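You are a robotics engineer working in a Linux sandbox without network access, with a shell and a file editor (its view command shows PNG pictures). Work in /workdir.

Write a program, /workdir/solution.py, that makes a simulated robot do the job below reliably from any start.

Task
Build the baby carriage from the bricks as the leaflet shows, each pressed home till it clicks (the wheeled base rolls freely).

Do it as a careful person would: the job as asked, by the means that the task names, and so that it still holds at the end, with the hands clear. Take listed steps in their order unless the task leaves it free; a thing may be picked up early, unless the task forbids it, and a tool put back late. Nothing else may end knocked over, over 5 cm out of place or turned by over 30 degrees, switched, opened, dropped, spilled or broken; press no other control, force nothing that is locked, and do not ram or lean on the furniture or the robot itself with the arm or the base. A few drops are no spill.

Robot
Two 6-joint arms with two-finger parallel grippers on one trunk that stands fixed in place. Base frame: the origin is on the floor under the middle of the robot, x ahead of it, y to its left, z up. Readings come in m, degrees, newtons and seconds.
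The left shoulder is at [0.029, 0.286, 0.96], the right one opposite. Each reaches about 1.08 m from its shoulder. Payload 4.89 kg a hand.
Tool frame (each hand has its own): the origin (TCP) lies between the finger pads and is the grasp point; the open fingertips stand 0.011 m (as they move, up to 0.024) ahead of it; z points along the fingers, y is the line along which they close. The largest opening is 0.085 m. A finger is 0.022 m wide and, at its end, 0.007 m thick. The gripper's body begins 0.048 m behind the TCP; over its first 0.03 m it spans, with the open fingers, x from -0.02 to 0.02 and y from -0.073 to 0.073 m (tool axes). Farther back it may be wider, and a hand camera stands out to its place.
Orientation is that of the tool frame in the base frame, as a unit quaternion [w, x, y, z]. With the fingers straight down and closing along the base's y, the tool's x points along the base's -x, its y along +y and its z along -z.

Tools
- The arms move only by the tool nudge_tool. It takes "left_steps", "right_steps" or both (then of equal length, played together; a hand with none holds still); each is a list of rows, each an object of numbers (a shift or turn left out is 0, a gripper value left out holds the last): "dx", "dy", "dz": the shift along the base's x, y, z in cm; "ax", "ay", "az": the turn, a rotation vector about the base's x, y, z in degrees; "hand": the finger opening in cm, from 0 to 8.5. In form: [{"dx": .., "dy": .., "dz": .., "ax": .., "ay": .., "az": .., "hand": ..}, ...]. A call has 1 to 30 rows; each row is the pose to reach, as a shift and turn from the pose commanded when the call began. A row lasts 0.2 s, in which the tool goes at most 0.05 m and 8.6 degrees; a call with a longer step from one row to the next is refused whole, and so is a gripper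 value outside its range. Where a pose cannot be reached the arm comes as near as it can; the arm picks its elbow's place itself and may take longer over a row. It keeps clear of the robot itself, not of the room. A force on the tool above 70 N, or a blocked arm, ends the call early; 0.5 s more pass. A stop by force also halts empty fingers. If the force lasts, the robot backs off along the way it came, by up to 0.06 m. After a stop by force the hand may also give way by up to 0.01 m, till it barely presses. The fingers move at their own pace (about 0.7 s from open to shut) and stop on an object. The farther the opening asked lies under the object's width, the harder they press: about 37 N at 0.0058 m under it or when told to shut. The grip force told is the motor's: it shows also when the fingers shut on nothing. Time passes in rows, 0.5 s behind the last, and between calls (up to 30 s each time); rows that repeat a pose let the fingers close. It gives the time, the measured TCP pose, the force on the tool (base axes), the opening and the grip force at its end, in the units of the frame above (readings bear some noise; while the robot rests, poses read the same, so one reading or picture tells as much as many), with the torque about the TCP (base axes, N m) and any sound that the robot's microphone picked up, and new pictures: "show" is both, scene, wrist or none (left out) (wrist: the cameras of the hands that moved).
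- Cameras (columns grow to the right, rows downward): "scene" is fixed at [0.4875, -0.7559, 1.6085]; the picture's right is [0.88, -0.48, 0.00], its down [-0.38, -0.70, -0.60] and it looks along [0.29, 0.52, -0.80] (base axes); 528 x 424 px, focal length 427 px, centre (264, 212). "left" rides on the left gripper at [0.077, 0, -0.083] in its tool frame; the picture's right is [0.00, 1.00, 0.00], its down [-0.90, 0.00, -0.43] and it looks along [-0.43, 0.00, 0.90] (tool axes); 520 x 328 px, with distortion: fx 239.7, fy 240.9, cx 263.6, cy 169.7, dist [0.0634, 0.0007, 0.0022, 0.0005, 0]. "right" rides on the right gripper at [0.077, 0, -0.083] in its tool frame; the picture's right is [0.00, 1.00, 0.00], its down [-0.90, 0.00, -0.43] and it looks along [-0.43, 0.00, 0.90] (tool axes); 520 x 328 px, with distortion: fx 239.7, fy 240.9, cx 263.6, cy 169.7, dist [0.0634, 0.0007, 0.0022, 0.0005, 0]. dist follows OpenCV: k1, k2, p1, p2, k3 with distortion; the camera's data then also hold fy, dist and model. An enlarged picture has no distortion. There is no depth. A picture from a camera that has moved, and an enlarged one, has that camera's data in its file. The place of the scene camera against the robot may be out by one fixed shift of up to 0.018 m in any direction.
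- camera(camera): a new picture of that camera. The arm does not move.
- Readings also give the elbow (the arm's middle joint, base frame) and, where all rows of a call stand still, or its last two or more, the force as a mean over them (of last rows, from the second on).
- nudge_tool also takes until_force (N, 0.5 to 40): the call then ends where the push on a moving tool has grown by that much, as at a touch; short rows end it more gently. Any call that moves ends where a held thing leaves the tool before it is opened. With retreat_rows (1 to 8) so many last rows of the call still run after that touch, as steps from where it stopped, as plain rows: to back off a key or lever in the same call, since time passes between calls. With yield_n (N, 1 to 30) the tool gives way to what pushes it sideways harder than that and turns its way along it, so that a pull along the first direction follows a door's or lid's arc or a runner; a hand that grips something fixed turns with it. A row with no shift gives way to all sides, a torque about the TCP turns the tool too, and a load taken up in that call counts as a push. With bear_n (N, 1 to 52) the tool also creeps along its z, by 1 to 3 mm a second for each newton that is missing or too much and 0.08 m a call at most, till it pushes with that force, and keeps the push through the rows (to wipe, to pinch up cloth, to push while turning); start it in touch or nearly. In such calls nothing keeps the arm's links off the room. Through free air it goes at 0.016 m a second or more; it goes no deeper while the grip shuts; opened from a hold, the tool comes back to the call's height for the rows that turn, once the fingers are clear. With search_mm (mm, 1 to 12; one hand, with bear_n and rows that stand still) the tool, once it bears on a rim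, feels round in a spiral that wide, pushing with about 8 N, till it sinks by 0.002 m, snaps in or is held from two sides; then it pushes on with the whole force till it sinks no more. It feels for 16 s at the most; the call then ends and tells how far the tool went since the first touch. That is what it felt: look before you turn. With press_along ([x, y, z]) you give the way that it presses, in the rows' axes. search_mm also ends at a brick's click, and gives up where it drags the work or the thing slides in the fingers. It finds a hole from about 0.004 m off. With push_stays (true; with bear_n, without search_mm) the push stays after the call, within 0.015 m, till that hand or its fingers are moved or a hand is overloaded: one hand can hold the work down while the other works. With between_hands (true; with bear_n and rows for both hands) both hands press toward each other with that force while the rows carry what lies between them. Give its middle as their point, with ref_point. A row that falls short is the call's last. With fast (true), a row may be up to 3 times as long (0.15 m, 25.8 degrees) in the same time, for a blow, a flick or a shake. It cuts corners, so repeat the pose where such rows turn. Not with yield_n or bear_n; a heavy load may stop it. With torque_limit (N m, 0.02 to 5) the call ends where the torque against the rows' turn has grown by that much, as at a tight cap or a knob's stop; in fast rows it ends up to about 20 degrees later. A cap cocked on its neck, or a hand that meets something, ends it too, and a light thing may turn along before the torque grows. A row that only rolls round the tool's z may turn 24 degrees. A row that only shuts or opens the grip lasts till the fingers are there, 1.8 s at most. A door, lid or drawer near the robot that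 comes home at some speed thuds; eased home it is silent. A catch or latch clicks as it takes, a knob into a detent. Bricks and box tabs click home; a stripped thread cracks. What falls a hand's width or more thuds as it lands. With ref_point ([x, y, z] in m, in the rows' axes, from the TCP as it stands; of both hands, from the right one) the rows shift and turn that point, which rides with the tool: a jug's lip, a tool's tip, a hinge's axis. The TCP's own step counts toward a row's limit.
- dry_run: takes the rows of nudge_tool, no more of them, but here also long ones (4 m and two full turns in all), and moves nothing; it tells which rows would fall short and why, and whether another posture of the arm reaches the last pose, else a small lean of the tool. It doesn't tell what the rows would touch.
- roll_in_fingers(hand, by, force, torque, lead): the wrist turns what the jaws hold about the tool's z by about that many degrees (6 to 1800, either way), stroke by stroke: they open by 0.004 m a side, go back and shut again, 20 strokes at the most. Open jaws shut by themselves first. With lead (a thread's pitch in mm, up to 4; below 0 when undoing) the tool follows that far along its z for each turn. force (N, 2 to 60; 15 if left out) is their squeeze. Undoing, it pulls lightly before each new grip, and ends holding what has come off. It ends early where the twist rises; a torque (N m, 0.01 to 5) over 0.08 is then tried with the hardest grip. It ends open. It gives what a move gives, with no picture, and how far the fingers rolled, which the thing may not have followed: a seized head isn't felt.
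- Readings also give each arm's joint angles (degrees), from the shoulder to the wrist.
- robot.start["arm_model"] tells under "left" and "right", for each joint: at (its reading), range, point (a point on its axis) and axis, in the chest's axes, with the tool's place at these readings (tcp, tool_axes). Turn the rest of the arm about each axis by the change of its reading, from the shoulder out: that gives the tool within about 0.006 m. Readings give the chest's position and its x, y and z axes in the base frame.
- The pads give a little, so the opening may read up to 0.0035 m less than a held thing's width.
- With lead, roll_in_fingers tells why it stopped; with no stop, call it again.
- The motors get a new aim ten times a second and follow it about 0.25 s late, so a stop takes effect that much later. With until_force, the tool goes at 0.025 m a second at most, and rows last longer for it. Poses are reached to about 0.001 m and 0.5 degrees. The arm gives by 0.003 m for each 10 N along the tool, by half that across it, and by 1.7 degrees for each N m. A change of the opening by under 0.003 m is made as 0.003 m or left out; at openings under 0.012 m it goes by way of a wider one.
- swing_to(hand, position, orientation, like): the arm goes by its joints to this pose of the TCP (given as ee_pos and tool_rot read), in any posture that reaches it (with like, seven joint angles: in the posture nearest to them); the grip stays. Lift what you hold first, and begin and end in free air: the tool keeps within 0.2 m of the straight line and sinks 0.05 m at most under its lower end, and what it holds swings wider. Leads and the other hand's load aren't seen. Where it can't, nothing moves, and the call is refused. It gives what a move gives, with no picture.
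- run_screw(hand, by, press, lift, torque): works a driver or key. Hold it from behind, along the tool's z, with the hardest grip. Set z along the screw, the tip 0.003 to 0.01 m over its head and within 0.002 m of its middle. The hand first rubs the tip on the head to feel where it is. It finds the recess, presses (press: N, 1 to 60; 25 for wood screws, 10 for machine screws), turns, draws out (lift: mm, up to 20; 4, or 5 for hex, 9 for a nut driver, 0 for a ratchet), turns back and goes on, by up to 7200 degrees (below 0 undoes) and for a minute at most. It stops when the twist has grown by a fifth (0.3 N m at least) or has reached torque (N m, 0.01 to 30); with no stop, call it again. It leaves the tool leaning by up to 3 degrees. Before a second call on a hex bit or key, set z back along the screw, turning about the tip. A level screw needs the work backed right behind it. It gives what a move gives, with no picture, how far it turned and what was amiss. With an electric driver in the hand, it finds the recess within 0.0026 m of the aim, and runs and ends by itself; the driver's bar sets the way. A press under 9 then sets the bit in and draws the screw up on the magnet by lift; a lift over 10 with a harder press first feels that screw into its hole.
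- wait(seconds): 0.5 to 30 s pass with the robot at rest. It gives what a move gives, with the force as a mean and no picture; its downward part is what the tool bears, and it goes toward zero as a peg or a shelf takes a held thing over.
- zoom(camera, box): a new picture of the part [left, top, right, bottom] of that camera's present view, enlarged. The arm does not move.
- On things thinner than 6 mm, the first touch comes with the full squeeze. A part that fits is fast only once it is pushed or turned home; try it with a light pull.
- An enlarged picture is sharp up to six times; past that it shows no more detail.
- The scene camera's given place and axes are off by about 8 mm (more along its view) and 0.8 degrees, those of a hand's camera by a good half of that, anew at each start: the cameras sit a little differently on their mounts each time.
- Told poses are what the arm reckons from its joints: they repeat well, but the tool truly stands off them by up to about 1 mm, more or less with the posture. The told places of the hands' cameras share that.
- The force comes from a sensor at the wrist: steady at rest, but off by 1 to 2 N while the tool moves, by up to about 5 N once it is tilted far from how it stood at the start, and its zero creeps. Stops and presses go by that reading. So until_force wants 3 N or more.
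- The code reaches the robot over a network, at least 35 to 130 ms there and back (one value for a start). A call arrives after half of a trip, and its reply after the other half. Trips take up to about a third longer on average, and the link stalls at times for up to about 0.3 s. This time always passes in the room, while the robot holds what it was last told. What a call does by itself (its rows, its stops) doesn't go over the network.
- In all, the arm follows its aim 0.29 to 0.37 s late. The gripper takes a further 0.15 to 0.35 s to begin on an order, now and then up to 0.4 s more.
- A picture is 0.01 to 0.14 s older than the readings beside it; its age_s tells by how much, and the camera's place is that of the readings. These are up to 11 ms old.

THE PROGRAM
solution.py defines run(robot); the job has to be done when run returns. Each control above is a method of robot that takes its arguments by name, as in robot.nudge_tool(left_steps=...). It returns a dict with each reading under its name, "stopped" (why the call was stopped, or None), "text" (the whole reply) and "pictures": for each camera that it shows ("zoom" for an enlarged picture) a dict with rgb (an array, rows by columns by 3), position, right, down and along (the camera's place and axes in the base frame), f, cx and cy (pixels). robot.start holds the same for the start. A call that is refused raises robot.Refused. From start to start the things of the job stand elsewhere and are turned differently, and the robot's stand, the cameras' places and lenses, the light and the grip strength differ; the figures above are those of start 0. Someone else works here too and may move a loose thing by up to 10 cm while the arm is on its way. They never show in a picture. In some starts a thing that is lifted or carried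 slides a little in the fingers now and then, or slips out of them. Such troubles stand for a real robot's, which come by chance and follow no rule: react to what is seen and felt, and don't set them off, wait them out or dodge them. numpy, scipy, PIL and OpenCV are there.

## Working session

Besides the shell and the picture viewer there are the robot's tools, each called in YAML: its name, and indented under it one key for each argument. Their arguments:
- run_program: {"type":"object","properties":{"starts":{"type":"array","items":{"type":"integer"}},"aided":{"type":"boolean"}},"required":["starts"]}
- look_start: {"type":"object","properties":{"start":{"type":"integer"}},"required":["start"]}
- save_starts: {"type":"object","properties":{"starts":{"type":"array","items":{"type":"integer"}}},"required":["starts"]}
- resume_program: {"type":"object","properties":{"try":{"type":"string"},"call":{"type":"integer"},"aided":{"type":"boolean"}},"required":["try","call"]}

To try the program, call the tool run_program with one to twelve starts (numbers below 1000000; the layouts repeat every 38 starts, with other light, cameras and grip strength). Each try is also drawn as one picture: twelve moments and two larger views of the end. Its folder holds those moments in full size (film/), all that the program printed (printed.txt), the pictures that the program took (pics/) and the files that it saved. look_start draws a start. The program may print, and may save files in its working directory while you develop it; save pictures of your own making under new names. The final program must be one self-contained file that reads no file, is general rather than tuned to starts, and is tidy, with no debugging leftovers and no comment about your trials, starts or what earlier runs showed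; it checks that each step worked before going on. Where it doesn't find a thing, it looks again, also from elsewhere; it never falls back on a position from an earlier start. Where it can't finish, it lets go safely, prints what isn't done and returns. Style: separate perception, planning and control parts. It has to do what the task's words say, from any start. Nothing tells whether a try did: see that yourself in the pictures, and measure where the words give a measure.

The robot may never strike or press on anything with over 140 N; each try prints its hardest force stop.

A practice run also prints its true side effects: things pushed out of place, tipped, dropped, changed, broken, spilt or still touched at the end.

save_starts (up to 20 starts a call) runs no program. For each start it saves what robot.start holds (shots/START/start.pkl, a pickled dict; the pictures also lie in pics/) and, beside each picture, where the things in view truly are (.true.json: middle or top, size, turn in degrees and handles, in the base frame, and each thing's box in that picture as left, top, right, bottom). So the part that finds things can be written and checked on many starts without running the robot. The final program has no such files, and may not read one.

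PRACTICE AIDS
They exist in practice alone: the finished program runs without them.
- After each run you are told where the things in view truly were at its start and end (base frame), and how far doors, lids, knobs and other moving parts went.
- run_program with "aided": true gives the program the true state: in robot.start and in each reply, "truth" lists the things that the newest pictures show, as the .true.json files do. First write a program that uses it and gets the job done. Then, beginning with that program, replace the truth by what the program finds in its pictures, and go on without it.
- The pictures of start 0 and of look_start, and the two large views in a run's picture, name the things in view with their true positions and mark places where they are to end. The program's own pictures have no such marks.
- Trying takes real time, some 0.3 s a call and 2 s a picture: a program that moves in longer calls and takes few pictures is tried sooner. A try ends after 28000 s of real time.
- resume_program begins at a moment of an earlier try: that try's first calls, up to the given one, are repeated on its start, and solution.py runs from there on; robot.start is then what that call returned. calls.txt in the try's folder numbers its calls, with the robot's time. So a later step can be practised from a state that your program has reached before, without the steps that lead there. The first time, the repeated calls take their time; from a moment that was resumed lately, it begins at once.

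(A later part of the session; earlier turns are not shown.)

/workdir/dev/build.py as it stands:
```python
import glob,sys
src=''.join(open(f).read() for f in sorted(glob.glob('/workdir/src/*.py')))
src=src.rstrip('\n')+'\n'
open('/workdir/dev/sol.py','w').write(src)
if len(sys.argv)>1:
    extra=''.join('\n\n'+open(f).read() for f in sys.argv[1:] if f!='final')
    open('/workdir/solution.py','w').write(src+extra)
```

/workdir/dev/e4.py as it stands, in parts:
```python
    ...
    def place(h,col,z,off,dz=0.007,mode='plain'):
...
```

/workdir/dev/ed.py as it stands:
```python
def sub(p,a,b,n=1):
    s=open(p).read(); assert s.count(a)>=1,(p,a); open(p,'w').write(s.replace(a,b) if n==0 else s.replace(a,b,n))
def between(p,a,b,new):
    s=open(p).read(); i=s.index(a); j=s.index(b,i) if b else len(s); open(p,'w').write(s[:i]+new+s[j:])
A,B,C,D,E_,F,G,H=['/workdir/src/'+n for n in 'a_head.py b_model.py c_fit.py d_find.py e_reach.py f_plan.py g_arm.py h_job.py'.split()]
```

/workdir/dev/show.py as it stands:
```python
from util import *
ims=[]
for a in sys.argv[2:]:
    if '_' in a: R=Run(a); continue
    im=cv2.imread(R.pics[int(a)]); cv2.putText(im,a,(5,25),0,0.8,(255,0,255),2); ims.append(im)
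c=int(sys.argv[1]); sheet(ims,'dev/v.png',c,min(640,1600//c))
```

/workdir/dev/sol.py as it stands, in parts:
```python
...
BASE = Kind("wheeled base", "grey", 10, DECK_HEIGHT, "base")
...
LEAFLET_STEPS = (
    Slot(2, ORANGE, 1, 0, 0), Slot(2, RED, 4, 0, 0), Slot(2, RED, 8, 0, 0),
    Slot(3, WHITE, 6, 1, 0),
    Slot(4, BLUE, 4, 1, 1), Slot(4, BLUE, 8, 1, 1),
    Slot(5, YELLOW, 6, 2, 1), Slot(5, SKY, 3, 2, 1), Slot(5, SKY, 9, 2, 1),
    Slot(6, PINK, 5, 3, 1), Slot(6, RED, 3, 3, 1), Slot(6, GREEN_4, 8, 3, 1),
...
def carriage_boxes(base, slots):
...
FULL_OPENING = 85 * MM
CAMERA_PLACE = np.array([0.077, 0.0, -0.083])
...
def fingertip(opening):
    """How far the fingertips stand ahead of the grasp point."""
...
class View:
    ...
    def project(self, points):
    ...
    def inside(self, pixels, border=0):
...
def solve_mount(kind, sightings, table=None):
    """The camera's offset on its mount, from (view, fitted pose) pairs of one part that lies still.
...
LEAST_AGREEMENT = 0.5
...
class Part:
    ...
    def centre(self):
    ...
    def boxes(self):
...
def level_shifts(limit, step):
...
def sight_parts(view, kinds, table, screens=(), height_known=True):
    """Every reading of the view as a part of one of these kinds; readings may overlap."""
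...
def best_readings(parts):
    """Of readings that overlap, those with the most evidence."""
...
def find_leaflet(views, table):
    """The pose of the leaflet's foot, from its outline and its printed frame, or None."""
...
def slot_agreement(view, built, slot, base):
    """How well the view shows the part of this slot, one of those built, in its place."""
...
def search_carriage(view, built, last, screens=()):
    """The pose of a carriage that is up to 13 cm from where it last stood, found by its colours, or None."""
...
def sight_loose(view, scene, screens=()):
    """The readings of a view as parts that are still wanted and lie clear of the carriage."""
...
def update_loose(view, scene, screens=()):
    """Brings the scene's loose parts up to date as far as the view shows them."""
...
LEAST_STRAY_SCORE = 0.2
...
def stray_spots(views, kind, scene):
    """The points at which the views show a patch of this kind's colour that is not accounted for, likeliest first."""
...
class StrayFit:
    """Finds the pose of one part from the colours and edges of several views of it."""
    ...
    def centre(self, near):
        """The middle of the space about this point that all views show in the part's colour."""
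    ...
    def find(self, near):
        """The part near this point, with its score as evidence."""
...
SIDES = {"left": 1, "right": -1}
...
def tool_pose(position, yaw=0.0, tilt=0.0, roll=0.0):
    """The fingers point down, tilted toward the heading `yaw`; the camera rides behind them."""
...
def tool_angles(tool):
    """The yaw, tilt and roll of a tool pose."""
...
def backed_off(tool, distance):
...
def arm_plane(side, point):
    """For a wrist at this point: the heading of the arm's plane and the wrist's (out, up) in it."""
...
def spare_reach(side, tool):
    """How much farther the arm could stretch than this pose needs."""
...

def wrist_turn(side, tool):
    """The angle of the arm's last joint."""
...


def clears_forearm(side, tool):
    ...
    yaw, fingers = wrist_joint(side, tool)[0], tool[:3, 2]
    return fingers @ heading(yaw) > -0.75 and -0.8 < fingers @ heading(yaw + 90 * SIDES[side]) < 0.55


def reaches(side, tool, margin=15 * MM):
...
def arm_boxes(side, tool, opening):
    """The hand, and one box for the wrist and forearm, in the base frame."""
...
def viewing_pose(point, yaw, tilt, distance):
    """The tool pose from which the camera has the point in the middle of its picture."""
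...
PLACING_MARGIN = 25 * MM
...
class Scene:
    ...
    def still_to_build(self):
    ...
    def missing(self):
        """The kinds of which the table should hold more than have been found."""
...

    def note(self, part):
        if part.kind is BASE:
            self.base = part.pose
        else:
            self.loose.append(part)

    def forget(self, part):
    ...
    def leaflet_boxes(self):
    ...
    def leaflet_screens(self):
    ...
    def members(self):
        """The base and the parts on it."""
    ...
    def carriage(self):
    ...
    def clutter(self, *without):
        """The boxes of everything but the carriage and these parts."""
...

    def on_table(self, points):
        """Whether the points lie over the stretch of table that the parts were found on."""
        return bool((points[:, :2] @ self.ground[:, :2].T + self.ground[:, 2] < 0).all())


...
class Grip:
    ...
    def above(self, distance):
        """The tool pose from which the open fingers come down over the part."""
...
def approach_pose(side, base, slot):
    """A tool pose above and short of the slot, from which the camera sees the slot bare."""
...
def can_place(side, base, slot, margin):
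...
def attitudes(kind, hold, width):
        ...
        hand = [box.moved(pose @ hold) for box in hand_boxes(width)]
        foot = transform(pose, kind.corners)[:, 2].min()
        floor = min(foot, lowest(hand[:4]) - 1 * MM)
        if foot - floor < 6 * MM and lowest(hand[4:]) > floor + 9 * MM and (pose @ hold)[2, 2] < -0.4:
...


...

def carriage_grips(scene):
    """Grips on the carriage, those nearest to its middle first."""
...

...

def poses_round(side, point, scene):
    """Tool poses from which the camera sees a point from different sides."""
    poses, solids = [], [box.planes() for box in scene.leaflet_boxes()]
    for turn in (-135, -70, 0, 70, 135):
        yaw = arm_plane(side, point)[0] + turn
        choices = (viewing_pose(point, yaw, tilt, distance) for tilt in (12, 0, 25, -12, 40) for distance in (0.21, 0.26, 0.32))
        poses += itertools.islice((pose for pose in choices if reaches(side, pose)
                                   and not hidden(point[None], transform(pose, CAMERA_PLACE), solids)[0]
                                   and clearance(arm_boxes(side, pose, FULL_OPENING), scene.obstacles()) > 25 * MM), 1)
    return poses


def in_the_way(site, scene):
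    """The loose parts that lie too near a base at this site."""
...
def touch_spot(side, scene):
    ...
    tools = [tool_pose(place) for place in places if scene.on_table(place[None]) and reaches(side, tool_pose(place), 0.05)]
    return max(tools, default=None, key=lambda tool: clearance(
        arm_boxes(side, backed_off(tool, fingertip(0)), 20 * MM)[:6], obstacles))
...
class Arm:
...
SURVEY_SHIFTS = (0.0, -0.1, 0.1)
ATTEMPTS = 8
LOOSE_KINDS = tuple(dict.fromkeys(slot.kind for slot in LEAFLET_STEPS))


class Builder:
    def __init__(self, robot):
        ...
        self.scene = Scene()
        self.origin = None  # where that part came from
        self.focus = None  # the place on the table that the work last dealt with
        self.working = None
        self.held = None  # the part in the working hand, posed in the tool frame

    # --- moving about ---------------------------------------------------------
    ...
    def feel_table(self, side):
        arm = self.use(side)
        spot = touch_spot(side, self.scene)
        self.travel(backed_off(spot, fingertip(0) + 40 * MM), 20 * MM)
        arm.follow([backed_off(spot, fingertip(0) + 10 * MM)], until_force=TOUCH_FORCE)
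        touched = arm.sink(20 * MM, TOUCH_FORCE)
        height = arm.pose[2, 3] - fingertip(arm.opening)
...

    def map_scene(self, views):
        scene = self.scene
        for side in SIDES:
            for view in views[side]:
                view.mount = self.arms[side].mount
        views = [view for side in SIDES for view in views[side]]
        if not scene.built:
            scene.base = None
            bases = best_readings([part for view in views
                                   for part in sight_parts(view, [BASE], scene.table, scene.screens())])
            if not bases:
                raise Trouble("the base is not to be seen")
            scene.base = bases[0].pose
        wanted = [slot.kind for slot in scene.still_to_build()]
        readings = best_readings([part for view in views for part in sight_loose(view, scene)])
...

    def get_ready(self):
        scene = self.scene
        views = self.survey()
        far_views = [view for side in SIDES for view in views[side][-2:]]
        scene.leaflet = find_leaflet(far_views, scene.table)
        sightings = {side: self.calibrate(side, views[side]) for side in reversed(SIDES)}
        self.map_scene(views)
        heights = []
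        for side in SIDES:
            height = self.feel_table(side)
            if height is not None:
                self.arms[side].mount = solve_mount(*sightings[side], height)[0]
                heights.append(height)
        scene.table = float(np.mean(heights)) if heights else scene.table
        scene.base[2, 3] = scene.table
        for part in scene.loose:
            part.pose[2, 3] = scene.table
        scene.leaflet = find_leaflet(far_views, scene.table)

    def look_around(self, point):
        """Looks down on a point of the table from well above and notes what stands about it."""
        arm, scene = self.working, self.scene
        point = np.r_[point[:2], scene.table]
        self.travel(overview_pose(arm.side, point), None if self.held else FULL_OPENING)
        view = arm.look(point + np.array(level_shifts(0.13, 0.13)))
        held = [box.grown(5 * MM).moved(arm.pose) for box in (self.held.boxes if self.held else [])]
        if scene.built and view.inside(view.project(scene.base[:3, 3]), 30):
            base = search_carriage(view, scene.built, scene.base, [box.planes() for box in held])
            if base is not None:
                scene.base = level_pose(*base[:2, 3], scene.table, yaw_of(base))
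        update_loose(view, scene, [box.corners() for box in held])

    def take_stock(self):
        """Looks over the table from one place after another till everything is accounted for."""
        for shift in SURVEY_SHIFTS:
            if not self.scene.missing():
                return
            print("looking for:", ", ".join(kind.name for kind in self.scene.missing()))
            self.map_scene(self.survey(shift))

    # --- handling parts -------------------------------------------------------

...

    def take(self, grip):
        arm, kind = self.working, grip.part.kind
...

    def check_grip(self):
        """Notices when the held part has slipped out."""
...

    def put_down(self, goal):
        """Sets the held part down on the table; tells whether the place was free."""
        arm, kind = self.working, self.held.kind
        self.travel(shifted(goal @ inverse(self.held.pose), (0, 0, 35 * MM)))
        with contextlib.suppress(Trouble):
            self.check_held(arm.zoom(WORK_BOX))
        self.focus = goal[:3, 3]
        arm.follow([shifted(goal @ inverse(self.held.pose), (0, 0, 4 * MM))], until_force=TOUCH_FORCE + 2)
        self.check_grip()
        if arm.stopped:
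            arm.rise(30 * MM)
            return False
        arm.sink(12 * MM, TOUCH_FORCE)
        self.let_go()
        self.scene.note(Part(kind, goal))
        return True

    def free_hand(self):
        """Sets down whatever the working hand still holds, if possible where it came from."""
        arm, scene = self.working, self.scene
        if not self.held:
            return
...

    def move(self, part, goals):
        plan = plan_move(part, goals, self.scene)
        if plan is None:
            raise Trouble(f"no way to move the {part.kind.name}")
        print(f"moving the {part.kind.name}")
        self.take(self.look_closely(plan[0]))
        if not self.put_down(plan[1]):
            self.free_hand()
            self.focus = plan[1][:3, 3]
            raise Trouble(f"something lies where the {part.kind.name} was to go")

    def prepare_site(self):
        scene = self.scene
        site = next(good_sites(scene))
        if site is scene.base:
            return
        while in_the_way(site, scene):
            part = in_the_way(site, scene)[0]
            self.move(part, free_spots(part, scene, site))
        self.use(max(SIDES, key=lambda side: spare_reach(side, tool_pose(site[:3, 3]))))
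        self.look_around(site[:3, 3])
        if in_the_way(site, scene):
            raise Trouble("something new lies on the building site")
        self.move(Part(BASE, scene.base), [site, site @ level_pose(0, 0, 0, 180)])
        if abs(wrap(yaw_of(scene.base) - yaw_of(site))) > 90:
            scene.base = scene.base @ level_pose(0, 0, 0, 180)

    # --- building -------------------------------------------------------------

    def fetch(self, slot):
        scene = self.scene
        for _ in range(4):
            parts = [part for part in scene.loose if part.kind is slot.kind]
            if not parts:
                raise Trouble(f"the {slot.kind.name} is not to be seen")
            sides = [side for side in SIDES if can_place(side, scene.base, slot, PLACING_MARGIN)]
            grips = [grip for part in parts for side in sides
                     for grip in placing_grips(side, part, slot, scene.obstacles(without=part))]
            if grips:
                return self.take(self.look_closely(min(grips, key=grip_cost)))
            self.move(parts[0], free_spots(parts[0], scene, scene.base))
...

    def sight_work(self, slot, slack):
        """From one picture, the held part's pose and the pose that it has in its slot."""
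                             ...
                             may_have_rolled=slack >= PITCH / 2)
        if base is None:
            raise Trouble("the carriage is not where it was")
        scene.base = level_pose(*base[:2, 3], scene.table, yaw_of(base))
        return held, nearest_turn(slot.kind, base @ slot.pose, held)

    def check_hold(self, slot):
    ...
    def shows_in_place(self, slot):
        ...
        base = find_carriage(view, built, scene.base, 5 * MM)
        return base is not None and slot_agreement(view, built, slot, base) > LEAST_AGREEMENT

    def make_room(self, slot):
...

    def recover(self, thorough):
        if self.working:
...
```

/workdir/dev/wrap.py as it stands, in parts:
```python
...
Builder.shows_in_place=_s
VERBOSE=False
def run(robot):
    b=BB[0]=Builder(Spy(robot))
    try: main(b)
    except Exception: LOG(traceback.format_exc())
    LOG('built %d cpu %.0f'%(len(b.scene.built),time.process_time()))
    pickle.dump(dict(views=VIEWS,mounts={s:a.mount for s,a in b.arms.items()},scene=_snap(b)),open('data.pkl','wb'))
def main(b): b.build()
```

View /workdir/dev/v.png

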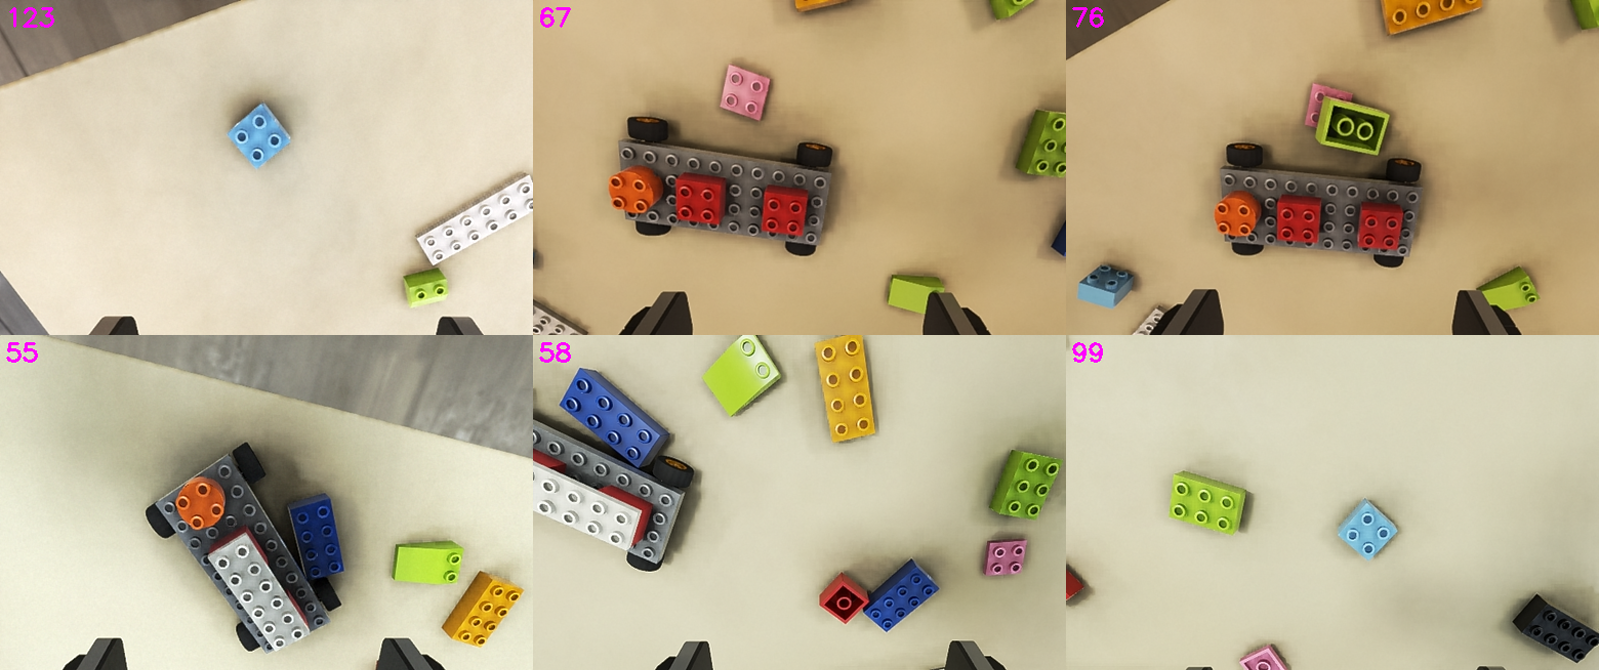

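```bash
cd /workdir && rm -rf dev/dev && sed -i "s#'dev/v.png'#'/workdir/dev/v.png'#" dev/show.py && cat > /tmp/p2.py <<'E'
import sys; sys.path.insert(0,'/workdir/dev')
from ed import *
sub(F,"        foot = transform(pose, kind.corners)[:, 2].min()\n","        foot = lowest(Part(kind, pose).boxes)\n")
sub(F,'''        if part.kind is BASE:
            self.base = part.pose
        else:
            self.loose.append(part)
''','''        """Notes a part that stands upright on the table."""
        pose = level_pose(*part.pose[:2, 3], self.table, yaw_of(part.pose))
        if part.kind is BASE:
            self.base = pose
        else:
            self.loose.append(Part(part.kind, pose))
''')
sub(F,'''def carriage_grips(scene):''','''def easy_to_take(part, obstacles, table):
    obstacles = [box.grown(5 * MM) for box in obstacles]
    grips = moving_grips(part, obstacles) if stands(part.pose, table) else righting_grips(part, obstacles, table)
    return any(lean_of(grip.tool) > 155 and spare_reach(grip.side, grip.tool) > 25 * MM for grip in grips)


def fingertip_poses(part):
    """Each arm's tool poses in which its shut fingers touch the top of the part, the most upright first."""
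    top = part.corners[part.corners[:, 2] > part.corners[:, 2].max() - 1.5 * MM].mean(0)
    for tilt, turn, side in itertools.product((0, 15, 30, 40), (0, 30, -30, 60, -60, 90, -90), SIDES):
        tool = tool_pose(top, arm_plane(side, top)[0] + turn, tilt)
        yield side, backed_off(shifted(tool, -11 * MM * np.sign(tilt) * tool[:3, 0]), fingertip(0))


def plan_drag(part, scene):
    """An arm, its pose with the shut fingers on the part, and a shift that makes the part easy to take, or None."""
    obstacles = scene.obstacles(without=part)
    room = min(clearance(part.boxes, obstacles) - 1 * MM, 3 * MM)
    touches = [(side, tool) for side, tool in fingertip_poses(part) if reaches(side, shifted(tool, (0, 0, 30 * MM)), 8 * MM)]
    for distance, way in itertools.product((0.03, 0.06, 0.09, 0.13), range(0, 360, 20)):
        path = [share * distance * heading(way) for share in np.linspace(0.1, 1, 10)]
        places = [Part(part.kind, shifted(part.pose, shift)) for shift in path]
        if not (scene.beyond_ground(places[-1].centre[None]) <= max(scene.beyond_ground(part.centre[None]), 0)
                and all(clearance(place.boxes, near(obstacles, place.centre, 0.1)) > room for place in places)
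                and easy_to_take(places[-1], obstacles, scene.table)):
            continue
        for side, tool in touches:
            tools = [tool] + [shifted(tool, shift) for shift in path]
            if all(reaches(side, pose, 8 * MM) and clearance(arm_boxes(side, pose, 0), obstacles) > 4 * MM for pose in tools):
                return side, tool, path[-1]
    return None


def carriage_grips(scene):''')
sub(F,'''    def on_table(self, points):
        """Whether the points lie over the stretch of table that the parts were found on."""
        return bool((points[:, :2] @ self.ground[:, :2].T + self.ground[:, 2] < 0).all())
''','''    def beyond_ground(self, points):
        """How far these points go beyond the stretch of table that the parts were found on."""
        return float((points[:, :2] @ self.ground[:, :2].T + self.ground[:, 2]).max())

    def on_table(self, points):
        return self.beyond_ground(points) < 0
''')
between(F,'def poses_round(','def in_the_way(','''def poses_round(side, point, scene):
    """Tool poses from which the camera sees a point from different sides."""
    poses, solids = [], [box.planes() for box in scene.leaflet_boxes()]
    for turn in (0, 70, -70, 135, -135, 30, -30):
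        yaw = arm_plane(side, point)[0] + turn
        choices = (viewing_pose(point, yaw, tilt, distance) for tilt in (12, 0, 25, -12, 40) for distance in (0.21, 0.26, 0.32))
        poses += itertools.islice((pose for pose in choices if reaches(side, pose)
                                   and not hidden(point[None], transform(pose, CAMERA_PLACE), solids)[0]
                                   and clearance(arm_boxes(side, pose, FULL_OPENING), scene.obstacles()) > 25 * MM), 1)
    return sorted(poses[:5], key=lambda pose: wrist_turn(side, pose))


''')
sub(F,'''    return max(tools, default=None, key=lambda tool: clearance(''','''    return max(tools, default=None, key=lambda tool: clearance(''')

# ---- control
sub(H,'''        self.origin = None  # where that part came from
        self.focus = None  # the place on the table that the work last dealt with
        self.working = None
        self.held = None  # the part in the working hand, posed in the tool frame
''','''        self.working = None  # the arm that is at work
        self.held = None  # the part in its hand, posed in the tool frame
        self.origin = None  # where that part came from
        self.focus = None  # the place on the table that the work last dealt with
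''')
sub(H,"LOOSE_KINDS = tuple(dict.fromkeys(slot.kind for slot in LEAFLET_STEPS))\n","")
sub(H,'''        spot = touch_spot(side, self.scene)
''','''        spot = touch_spot(side, self.scene)
        if spot is None:
            return None
''')
between(H,'    def map_scene(','    def get_ready(','''    def map_scene(self, views):
        """Notes the parts that a survey shows."""
        scene = self.scene
        if not scene.built:
            bases = best_readings([part for view in views
                                   for part in sight_parts(view, [BASE], scene.table, scene.leaflet_screens())])
            scene.base = bases[0].pose if bases else None
        wanted = [slot.kind for slot in scene.still_to_build()]
        readings = best_readings([part for view in views for part in sight_loose(view, scene)]
                                 + [Part(part.kind, part.pose) for part in scene.loose])
        scene.loose = [part for kind in dict.fromkeys(wanted)
                       for part in [part for part in readings if part.kind is kind][:wanted.count(kind)]]

''')
between(H,'    def get_ready(','    # --- handling parts','''    def get_ready(self):
        """Finds the leaflet and the parts, checks the cameras and feels how high the table is."""
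        scene = self.scene
        views = self.survey()
        far_views = [view for side in SIDES for view in views[side][-2:]]
        scene.leaflet = find_leaflet(far_views, scene.table)
        sightings = {side: self.calibrate(side, views[side]) for side in reversed(SIDES)}
        for side in SIDES:
            for view in views[side]:
                view.mount = self.arms[side].mount
        self.map_scene(all_of(views))
        scene.mark_ground()
        heights = []
        for side in SIDES:
            height = self.feel_table(side)
            if height is not None:
                self.arms[side].mount = solve_mount(*sightings[side], height)[0]
                heights.append(height)
        scene.set_table(float(np.mean(heights)) if heights else scene.table)
        scene.leaflet = find_leaflet(far_views, scene.table)
        self.take_stock(all_of(views))

    def look_around(self, point):
        """Looks down on a point of the table from well above, notes what stands about it and returns the view."""
        scene, point = self.scene, np.r_[point[:2], self.scene.table]
        if not (self.held or self.working and reaches(self.working.side, overview_pose(self.working.side, point))):
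            self.use(nearer_side(point))
        arm = self.working
        self.travel(overview_pose(arm.side, point), None if self.held else FULL_OPENING)
        view = arm.look(point + np.array(level_shifts(0.13, 0.13)))
        held = [box.grown(5 * MM).moved(arm.pose) for box in (self.held.boxes if self.held else [])]
        if scene.base is not None and view.inside(view.project(scene.base[:3, 3]), 30):
            base = search_carriage(view, scene.built, scene.base, [box.planes() for box in held])
            if base is not None:
                scene.note(Part(BASE, base))
        update_loose(view, scene, [box.corners() for box in held])
        return view

    def find_stray(self, kind, views):
        """Looks from all round at the patches in these views that may be a missing part; returns it, or None."""
        scene, reach = self.scene, kind.length / 2 + 35 * MM
        for spot in stray_spots(views, kind, scene)[:3]:
            arm, close_views = self.use(nearer_side(spot)), []
            for pose in poses_round(arm.side, spot, scene):
                self.travel(pose, FULL_OPENING)
                close_views.append(arm.look(spot + np.array(level_shifts(reach, reach))))
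            part = len(close_views) > 1 and StrayFit(close_views, kind, scene).find(spot)
            if part and part.evidence > LEAST_STRAY_SCORE:
                return part
        return None

    def take_stock(self, views=()):
        """Looks from one place after another till every part is found, and stands up those that have fallen."""
        scene, shifts = self.scene, list(SURVEY_SHIFTS)
        for _ in range(12):
            scene.strays = []
            if not scene.missing():
                return
            print("looking for:", ", ".join(kind.name for kind in scene.missing()))
            stray = next(filter(None, (self.find_stray(kind, views) for kind in scene.missing())), None)
            if stray and stands(stray.pose, scene.table):
                scene.note(stray)
            elif stray:
                self.stand_up(stray)
                views = [self.look_around(self.focus)]
            elif shifts:
                views = all_of(self.survey(shifts.pop(0)))
                self.map_scene(views)
            else:
                return

''')
between(H,'    def take(self, grip):','    def check_grip(','''    def close_on(self, grip):
        """Brings the fingers down beside the part and shuts them on it."""
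        arm = self.use(grip.side)
        self.focus = grip.part.centre
        arm.set_fingers(grip.opening)
        self.travel(grip.above(35 * MM))
        arrived = arm.follow([grip.tool], until_force=TOUCH_FORCE + 2)
        if arrived:
            arm.set_fingers(0)
        if not (arrived and -3.5 * MM < arm.opening - grip.width < 2 * MM):
            arm.set_fingers(grip.opening)
            arm.follow([grip.above(40 * MM)])
            raise Trouble(f"the fingers did not close on the {grip.part.kind.name}")

    def take(self, grip):
        try:
            self.close_on(grip)
        finally:
            self.scene.forget(grip.part)
        arm = self.working
        self.held, self.origin = Part(grip.part.kind, inverse(arm.pose) @ grip.part.pose), grip.part.pose
        self.held.pose[1, 3] -= self.held.boxes[0].pose[1, 3]
        arm.rise(40 * MM)
        self.check_grip()

''')
between(H,'    def put_down(','    def free_hand(','''    def put_down(self, goal):
        """Sets the held part down on the table; tells whether the place was free."""
        arm, kind = self.working, self.held.kind
        self.travel(shifted(goal @ inverse(self.held.pose), (0, 0, 35 * MM)))
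        if lean_of(goal) < 3:
            with contextlib.suppress(Trouble):
                self.check_held(arm.zoom(WORK_BOX))
        self.focus, tool = goal[:3, 3], goal @ inverse(self.held.pose)
        in_free_air = arm.follow([shifted(tool, (0, 0, 4 * MM))], until_force=TOUCH_FORCE + 2)
        self.check_grip()
        if in_free_air:
            arm.sink(16 * MM, TOUCH_FORCE)
        elif arm.pose[2, 3] > tool[2, 3] + 6 * MM:
            arm.rise(30 * MM)
            return False
        self.let_go()
        if lean_of(goal) < 3:
            self.scene.note(Part(kind, goal))
        return True

''')
between(H,'    def move(self','    # --- building','''    def move(self, part, goals):
        """Carries an upright part to the first of these poses that it can be brought to."""
        plan = plan_move(part, goals, self.scene)
        if plan is None:
            self.make_way(part)
            raise Trouble(f"the {part.kind.name} was hard to get at")
        print(f"moving the {part.kind.name}")
        self.take(self.look_closely(plan[0]))
        if not self.put_down(plan[1]):
            self.free_hand()
            self.focus = plan[1][:3, 3]
            raise Trouble(f"something lies where the {part.kind.name} was to go")

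    def stand_up(self, part):
        """Takes a part that has fallen and sets it down as nearly upright as one grip allows."""
        scene = self.scene
        scene.strays = [part]
        grip = min(righting_grips(part, scene.obstacles(without=part), scene.table), key=righting_cost, default=None)
        if grip is None:
            self.make_way(part)
        else:
            print(f"standing up the {part.kind.name}")
            self.take(grip)
            self.free_hand()

    def make_way(self, part):
        """Makes a part easy to take: draws it aside with the shut fingers, or else shifts the carriage."""
        scene = self.scene
        plan = plan_drag(part, scene)
        if plan:
            self.drag(part, *plan)
        else:
            self.shift_carriage(lambda base: easy_to_take(
                part, scene.clutter(part) + carriage_boxes(base, scene.built), scene.table))
            self.focus = part.centre

    def drag(self, part, side, tool, shift):
        print(f"drawing the {part.kind.name} aside")
        arm = self.use(side)
        arm.set_fingers(0)
        self.travel(shifted(tool, (0, 0, 30 * MM)))
        if arm.follow([shifted(tool, (0, 0, 3 * MM))], until_force=TOUCH_FORCE):
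            arm.sink(12 * MM, TOUCH_FORCE)
        arm.rise(-1.5 * MM)
        arm.follow([shifted(arm.aim, shift)], stride=5 * MM, until_force=12)
        arm.rise(30 * MM)
        self.scene.forget(part)
        self.focus = part.centre + shift

    def shift_carriage(self, serves):
        """Slides the carriage, barely lifted, to the nearest pose that serves."""
        scene = self.scene
        self.look_around(scene.base[:3, 3])
        plan = plan_shift(scene, serves)
        if plan is None:
            raise Trouble("no way to shift the carriage")
        print("shifting the carriage")
        grip, goal = plan
        self.close_on(grip)
        arm = self.working
        hold = inverse(scene.base) @ arm.pose
        arm.rise(3 * MM)
        arm.follow([shifted(goal @ hold, (0, 0, 3 * MM))], stride=5 * MM, until_force=8)
        arm.sink(6 * MM, TOUCH_FORCE)
        scene.note(Part(BASE, arm.pose @ inverse(hold)))
        arm.set_fingers(grip.opening)
        arm.rise(35 * MM)
        self.look_around(scene.base[:3, 3])

    def prepare_site(self):
        """Puts the base where an arm can build the whole carriage on it."""
        scene = self.scene
        if scene.base is None:
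            raise Trouble("the base is not to be seen")
        site = next(good_sites(scene), None)
        if site is None:
            raise Trouble("no place to build at")
        if site is scene.base:
            return
        for _ in LEAFLET_STEPS:
            for part in in_the_way(site, scene)[:1]:
                self.move(part, free_spots(part, scene, site))
        self.look_around(site[:3, 3])
        if in_the_way(site, scene):
            raise Trouble("something new lies on the building site")
        self.move(Part(BASE, scene.base), [site, site @ level_pose(0, 0, 0, 180)])
        if abs(wrap(yaw_of(scene.base) - yaw_of(site))) > 90:
            scene.base = scene.base @ level_pose(0, 0, 0, 180)

''')
between(H,'    def fetch(self','    def sight_work(','''    def find_parts(self, kind):
        """The loose parts of this kind.  If none shows anywhere, the carriage is shifted to see what it hides."""
        scene = self.scene
        if not any(part.kind is kind for part in scene.loose):
            self.take_stock()
        parts = [part for part in scene.loose if part.kind is kind]
        if not parts:
            self.focus = before = scene.base[:3, 3]
            self.shift_carriage(lambda base: abs((base[:3, 3] - before) @ scene.base[:3, 1]) > 0.07)
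            raise Trouble(f"the {kind.name} is not to be seen")
        return parts

    def fetch(self, slot):
        """Takes a part for this slot in the hold in which it is pressed home."""
        scene = self.scene
        if not any(can_place(side, scene.base, slot, PLACING_MARGIN / 2) for side in SIDES):
            self.shift_carriage(lambda base: True)
        for _ in range(4):
            parts = self.find_parts(slot.kind)
            sides = [side for side in SIDES if can_place(side, scene.base, slot, PLACING_MARGIN / 2)]
            grips = [grip for part in parts for side in sides
                     for grip in placing_grips(side, part, slot, scene.obstacles(without=part))]
            if grips:
                self.take(self.look_closely(min(grips, key=grip_cost)))
                return
            self.move(parts[0], free_spots(parts[0], scene, scene.base))
        raise Trouble(f"no way to take the {slot.kind.name}")

''')
sub(H,"        scene.base = level_pose(*base[:2, 3], scene.table, yaw_of(base))\n        return held,","        scene.note(Part(BASE, base))\n        return held,")
sub(H,'''        return base is not None and slot_agreement(view, built, slot, base) > LEAST_AGREEMENT
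''','''        if base is None:
            return False
        scene.note(Part(BASE, base))
        return slot_agreement(view, built, slot, base) > LEAST_AGREEMENT
''')
between(H,'    def recover(self',None,'''    # --- the whole job --------------------------------------------------------

    def recover(self, thorough):
        """Empties the hand and finds out anew where things are."""
        views = []
        if self.held and self.working.opening < 3 * MM:
            self.held = None
        if self.focus is not None and not (self.held and self.held.kind is BASE):
            views = [self.look_around(self.focus)]
        self.free_hand()
        if thorough:
            views = all_of(self.survey())
            self.map_scene(views)
        self.take_stock(views)

    def persist(self, step, *arguments):
        """Does a step; after any trouble it looks again and starts the step anew."""
        for attempt in range(ATTEMPTS):
            try:
                if attempt and self.scene.ground is not None:
                    self.recover(thorough=attempt % 3 == 0)
                step(*arguments)
                return
            except Trouble as trouble:
                print("trouble:", trouble)
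        raise Trouble("too many tries")

    def build(self):
        self.persist(self.get_ready)
        self.persist(self.prepare_site)
        for slot in LEAFLET_STEPS:
            self.persist(self.add, slot)

    def stand_clear(self):
        """Sets down what the hand may still hold and takes the arm out of the way."""
        with contextlib.suppress(Trouble):
            self.free_hand()
        with contextlib.suppress(Trouble):
            if self.held:
                self.working.sink(0.3, TOUCH_FORCE + 2, stride=5 * MM)
                self.let_go()
            if self.working:
                self.park()


def run(robot):
    builder = Builder(robot)
    try:
        builder.build()
    except Trouble as trouble:
        print("giving up:", trouble)
    finally:
        builder.stand_clear()
    left = [f"step {slot.step}: {slot.kind.name}" for slot in builder.scene.still_to_build()]
    print("not done: " + "; ".join(left) if left else "the carriage is built")
''')
sub(H,'''        arm, scene = self.working, self.scene
        if not self.held:
            return
''','''        arm, scene = self.working, self.scene
        if not self.held:
            return
''')
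sub(H,'''ATTEMPTS = 8
''','''ATTEMPTS = 10


def all_of(views):
    """The views of a survey in one list."""
    return [view for side in SIDES for view in views[side]]
''')
sub(F,'''    def note(self, part):''','''    def set_table(self, height):
        self.table = height
        for pose in [part.pose for part in self.loose + self.members()[:1]]:
            pose[2, 3] = height

    def mark_ground(self):
        """Takes the stretch that the parts lie on as safe table to work on."""
        corners = [box.corners() for part in self.loose + self.members() for box in part.boxes]
        if corners:
            self.ground = ConvexHull(np.vstack(corners)[:, :2]).equations

    def note(self, part):''')
sub(E_,'''def wrist_turn(side''','''def nearer_side(point):
    return max(SIDES, key=lambda side: spare_reach(side, tool_pose(point)))


def wrist_turn(side''')
sub(H,'''        scene.mark_ground()
''','''        if len(scene.loose) < len(LEAFLET_STEPS) / 2:
            raise Trouble("too few parts are to be seen")
        scene.mark_ground()
''')
sub(F,'''        if corners:
            self.ground = ConvexHull''','''        self.ground = ConvexHull''')
E
python3 /tmp/p2.py && python3 - <<'E'
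import sys; sys.path.insert(0,'/workdir/dev')
from ed import *
W='/workdir/dev/wrap.py'
sub(W,"    except Exception: LOG(traceback.format_exc())\n","    except Exception: LOG(traceback.format_exc())\n    try: b.stand_clear()\n    except Exception: LOG(traceback.format_exc())\n")
sub(W,"LOG('built %d cpu %.0f'%(len(b.scene.built),time.process_time()))","import resource; LOG('built %d cpu %.0f mem %d'%(len(b.scene.built),time.process_time(),resource.getrusage(0).ru_maxrss/1000))")
sub(W,"VERBOSE=False\n",'''_ff=StrayFit.find
def _f(self,near):
    p=_ff(self,near); LOG('   stray',self.kind.name,len(self.views),'at',near*1000,'fit',p.centre*1000,'lean %.0f low %.1f score %.2f'%(lean_of(p.pose),1000*(p.corners[:,2].min()-self.table),p.evidence)); return p
StrayFit.find=_f
_co=Builder.close_on
def _c(self,grip):
    if not stands(grip.part.pose,self.scene.table): LOG('   grip',grip.side,tool_angles(grip.tool),'w %.0f'%(grip.width*1000),'area %.0f'%(bearing_area(grip)*1e6))
    return _co(self,grip)
Builder.close_on=_c
_pd=Builder.put_down
def _p(self,goal):
    if lean_of(goal)>1: LOG('   put',goal[:3,3]*1000,'lean %.0f'%lean_of(goal),tool_angles(goal@inverse(self.held.pose)))
    return _pd(self,goal)
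Builder.put_down=_p
VERBOSE=False
''')
E
python3 dev/build.py && cat > dev/t31.py <<'E'
# planning for strays in random attitudes
from util import *
rng=np.random.default_rng(int(sys.argv[1]))
for n in range(int(sys.argv[2])):
    sc=truth_scene(int(rng.integers(38))); sc.mark_ground()
    site=next(good_sites(sc)); nb=int(rng.integers(17)); sc.base=site
    for s in LEAFLET_STEPS[:nb]:
        sc.built.append(s); p=[p for p in sc.loose if p.kind is s.kind]
        if p: sc.forget(p[0])
    sc.loose=[p for p in sc.loose if p not in in_the_way(site,sc)]
    kind=LEAFLET_STEPS[nb].kind
    for _ in range(1000):
        turn=[(90,0,0),(0,90,0),(0,-90,0),(180,0,0),(180,0,0)][rng.integers(5)]
        if kind.height<0.01: turn=(180,0,0)
        T=level_pose(*(site[:2,3]+rng.normal(size=2)*.09),0,rng.uniform(0,360))@make_pose(turn=turn)
        p=Part(kind,T); p.pose[2,3]+=sc.table-lowest(p.boxes)
        if clearance(p.boxes,sc.obstacles())>0 and p.centre[0]>.58 and p.centre[0]<.98: break
    out=f'{n} {nb} {kind.name} {turn} at {p.centre[:2].round(2)} gap {1000*clearance(p.boxes,sc.obstacles()):.0f}'; t=time.time()
    for rnd in range(3):
        sc.strays=[p]
        g=min(righting_grips(p,sc.obstacles(p),sc.table),key=righting_cost,default=None)
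        if not g:
            d=plan_drag(p,sc)
            if d: out+=' | drag'; p=Part(kind,shifted(p.pose,d[2])); continue
            s=plan_shift(sc,lambda base: easy_to_take(p,sc.clutter(p)+carriage_boxes(base,sc.built),sc.table))
            out+=' | shift' if s else ' | NONE'
            if s: sc.base=s[1]; continue
            break
        sc.strays=[]
        goal=next(resting_places(g,p.pose,sc),None)
        out+=f' | t{tool_angles(g.tool)[1]:.0f} w{g.width*1000:.0f} a{bearing_area(g)*1e6:.0f}'
        if goal is None: out+=' NOREST'; break
        out+=f' -> t{tool_angles(goal@g.hold)[1]:.0f} lean {lean_of(goal):.0f}'
        if route(g.side,shifted(g.tool,(0,0,.04)),shifted(goal@g.hold,(0,0,.035)),g.width,Part(kind,inverse(g.hold)).boxes,sc) is None: out+=' NOROUTE'
        if lean_of(goal)<50: break
        R=Rotation.from_matrix(goal[:3,:3]); ax=np.cross(goal[:3,2],(0,0,1)); q=make_pose(turn=unit(ax)*(lean_of(goal)-90))@shifted(goal,-goal[:3,3]); q[:2,3]=goal[:2,3]
        p=Part(kind,q); p.pose[2,3]+=sc.table-lowest(p.boxes)
    print(out,'%.0fs'%(time.time()-t),flush=True)
E
timeout 550 python3 dev/t31.py 1 40
```

```text
0 8 light blue 2x2 brick (180, 0, 0) at [0.73 0.02] gap 13 | t45 w32 a341 -> t-60 lean 75 | t30 w32 a313 -> t-60 lean 0 1s
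1 14 red 2x2 brick (0, -90, 0) at [ 0.68 -0.02] gap 9 | drag | t-15 w32 a386 -> t-60 lean 45 2s
2 0 orange round brick (180, 0, 0) at [ 0.77 -0.05] gap 9 | t45 w32 a167 -> t-60 lean 75 | t30 w32 a157 -> t-60 lean 0 1s
3 2 red 2x2 brick (180, 0, 0) at [0.86 0.07] gap 68 | t45 w32 a341 -> t-60 lean 75 | t15 w32 a334 -> t-52 lean 23 1s
4 13 green 2x2 slope (0, 90, 0) at [0.75 0.2 ] gap 23 | t-15 w32 a196 -> t-60 lean 45 1s
5 14 red 2x2 brick (180, 0, 0) at [ 0.83 -0.11] gap 26 | t45 w32 a341 -> t-60 lean 75 | t0 w32 a360 -> t-60 lean 30 1s
6 14 red 2x2 brick (180, 0, 0) at [ 0.72 -0.07] gap 5 | t45 w32 a261 -> t-60 lean 75 | t30 w32 a314 -> t-60 lean 0 1s
7 15 green 2x3 slope (0, 90, 0) at [ 0.64 -0.05] gap 35 | t0 w32 a108 -> t-60 lean 30 2s
8 8 light blue 2x2 brick (180, 0, 0) at [ 0.73 -0.19] gap 33 | t45 w32 a341 -> t-60 lean 75 | t0 w32 a360 -> t-60 lean 30 1s
9 11 green 2x4 brick (0, 90, 0) at [ 0.78 -0.22] gap 36 | t30 w32 a316 -> t-60 lean 0 1s
10 5 blue 2x4 brick (180, 0, 0) at [ 0.68 -0.12] gap 66 | t-45 w32 a341 -> t60 lean 75 | t-30 w32 a317 -> t45 lean 15 1s
11 4 blue 2x4 brick (0, -90, 0) at [ 0.75 -0.15] gap 31 | t30 w32 a317 -> t-60 lean 0 1s
12 11 green 2x4 brick (90, 0, 0) at [ 0.66 -0.  ] gap 10 | t15 w64 a334 -> t-60 lean 15 1s
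13 12 green 2x3 brick (180, 0, 0) at [0.67 0.  ] gap 19 | t45 w32 a377 -> t-60 lean 75 | t0 w32 a360 -> t-60 lean 30 4s
14 8 light blue 2x2 brick (90, 0, 0) at [ 0.63 -0.05] gap 13 | t0 w32 a360 -> t-60 lean 30 1s
15 3 white 2x6 plate (180, 0, 0) at [0.82 0.1 ] gap 32 | t45 w32 a63 -> t-60 lean 75 | t30 w32 a123 -> t-52 lean 8 1s
16 6 yellow 2x4 brick (90, 0, 0) at [0.75 0.13] gap 91 | t30 w64 a313 -> t-52 lean 8 1s
17 10 red 2x2 brick (180, 0, 0) at [0.68 0.15] gap 13 | t45 w32 a341 -> t-60 lean 75 | t0 w32 a360 -> t-60 lean 30 1s
18 8 light blue 2x2 brick (90, 0, 0) at [ 0.76 -0.18] gap 7 | t0 w23 a124 -> t-60 lean 90 | t-0 w32 a216 -> t-60 lean 30 1s
19 12 green 2x3 brick (180, 0, 0) at [0.65 0.21] gap 94 | t45 w32 a377 -> t-60 lean 75 | t30 w32 a378 -> t-60 lean 0 1s
20 13 green 2x2 slope (90, 0, 0) at [0.71 0.03] gap 3 | drag | t-15 w32 a165 -> t-60 lean 45 4s
21 5 blue 2x4 brick (180, 0, 0) at [0.65 0.02] gap 46 | t45 w32 a341 -> t-60 lean 75 | t30 w32 a317 -> t-60 lean 0 2s
22 2 red 2x2 brick (180, 0, 0) at [ 0.71 -0.01] gap 9 | t45 w32 a261 -> t-60 lean 75 | t30 w32 a313 -> t-60 lean 0 1s
23 7 light blue 2x2 brick (90, 0, 0) at [ 0.66 -0.08] gap 10 | t-30 w32 a382 -> t-60 lean 60 | t15 w32 a305 -> t-60 lean 15 1s
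24 9 pink 2x2 plate (180, 0, 0) at [ 0.69 -0.03] gap 17 | t45 w32 a63 -> t-60 lean 75 | t0 w32 a140 -> t-60 lean 30 1s
25 5 blue 2x4 brick (180, 0, 0) at [0.86 0.09] gap 42 | t45 w32 a105 -> t-60 lean 75 | t30 w32 a317 -> t-60 lean 0 1s
26 7 light blue 2x2 brick (180, 0, 0) at [0.8  0.02] gap 12 | t30 w32 a366 -> t-60 lean 90 | t15 w32 a334 -> t-60 lean 15 1s
27 0 orange round brick (180, 0, 0) at [0.68 0.04] gap 6 | t45 w32 a167 -> t-60 lean 75 | t30 w32 a157 -> t-60 lean 0 1s
28 1 red 2x2 brick (0, 90, 0) at [0.67 0.07] gap 11 | t30 w32 a211 -> t-60 lean 0 1s
29 16 black 2x4 brick (0, -90, 0) at [0.79 0.08] gap 73 | t-15 w32 a338 -> t53 lean 22 1s
30 13 green 2x2 slope (0, -90, 0) at [0.73 0.18] gap 17 | t0 w32 a101 -> t45 lean 45 1s
31 8 light blue 2x2 brick (0, 90, 0) at [ 0.84 -0.03] gap 30 | t0 w23 a124 -> t-22 lean 90 | t14 w32 a334 -> t-60 lean 15 1s
32 1 red 2x2 brick (90, 0, 0) at [ 0.85 -0.38] gap 11 | t30 w32 a314 -> t-60 lean 0 0s
33 10 red 2x2 brick (90, 0, 0) at [ 0.68 -0.14] gap 12 | t-15 w32 a119 -> t-60 lean 45 1s
34 4 blue 2x4 brick (0, -90, 0) at [ 0.95 -0.21] gap 26 | t30 w32 a317 -> t-60 lean 0 0s
35 5 blue 2x4 brick (180, 0, 0) at [0.82 0.01] gap 5 | t0 w64 a336 -> t-60 lean 120 | t30 w64 a314 -> t-60 lean 0 1s
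36 3 white 2x6 plate (180, 0, 0) at [0.61 0.06] gap 4 | t45 w32 a63 -> t-60 lean 75 | t30 w32 a123 -> t-52 lean 8 1s
37 16 black 2x4 brick (90, 0, 0) at [ 0.6  -0.01] gap 91 | t30 w64 a313 -> t-60 lean 0 1s
38 6 yellow 2x4 brick (180, 0, 0) at [ 0.79 -0.14] gap 19 | t45 w64 a341 -> t-60 lean 75 | t30 w64 a313 -> t-60 lean 0 1s
39 9 pink 2x2 plate (180, 0, 0) at [0.86 0.07] gap 43 | t-45 w32 a63 -> t45 lean 90 | t0 w32 a140 -> t-60 lean 30 1s
```

```bash
cd /workdir && python3 - <<'E'
import sys; sys.path.insert(0,'/workdir/dev')
from ed import *
sub(E_,"return fingers @ heading(yaw) > -0.75 and -0.8 < fingers @ heading(yaw + 90 * SIDES[side]) < 0.55","return fingers[2] < -0.45 and fingers @ heading(yaw + 90 * SIDES[side]) < 0.55")
E
cat > dev/e12.py <<'E'
# drop carried parts on purpose and let the normal recovery deal with them
_rng=[None]; DROPS=[0]; DONE=set()
_ph=Builder.press_home
def _drop(self,slot):
    if _rng[0] is None: _rng[0]=np.random.default_rng(int(self.arms['left'].lens['rgb'].sum()))
    r=_rng[0]; arm=self.working; sc=self.scene
    if slot in DONE or DROPS[0]>=5 or r.random()>0.4: DONE.add(slot); return _ph(self,slot)
    DONE.add(slot); DROPS[0]+=1
    goal=approach_pose(arm.side,sc.base,slot)
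    for _ in range(200):
        s=r.uniform(0.1,1.0); pt=arm.aim[:3,3]*(1-s)+goal[:3,3]*s; pt[2]+=r.uniform(-.02,.02)
        T=tool_pose(pt,tool_angles(arm.aim)[0]+r.uniform(-60,60),r.choice([-58,-50,45,35]),r.uniform(-12,12))
        bx=arm_boxes(arm.side,T,.06)+[b.moved(T) for b in self.held.boxes]
        if reaches(arm.side,T) and clearance(bx,sc.obstacles())>.012 and lowest(bx)>sc.table+.02: break
    else: return _ph(self,slot)
    self.travel(T); LOG('DROP',slot.kind.name,T[:3,3]*1000,tool_angles(T))
    arm.set_fingers(arm.opening+.012); arm.set_fingers(0); self.focus=T[:3,3].copy()
    self.check_grip()
    return _ph(self,slot)
Builder.press_home=_drop
E
python3 dev/build.py dev/wrap.py dev/e12.py
```

```text
(no output)
```

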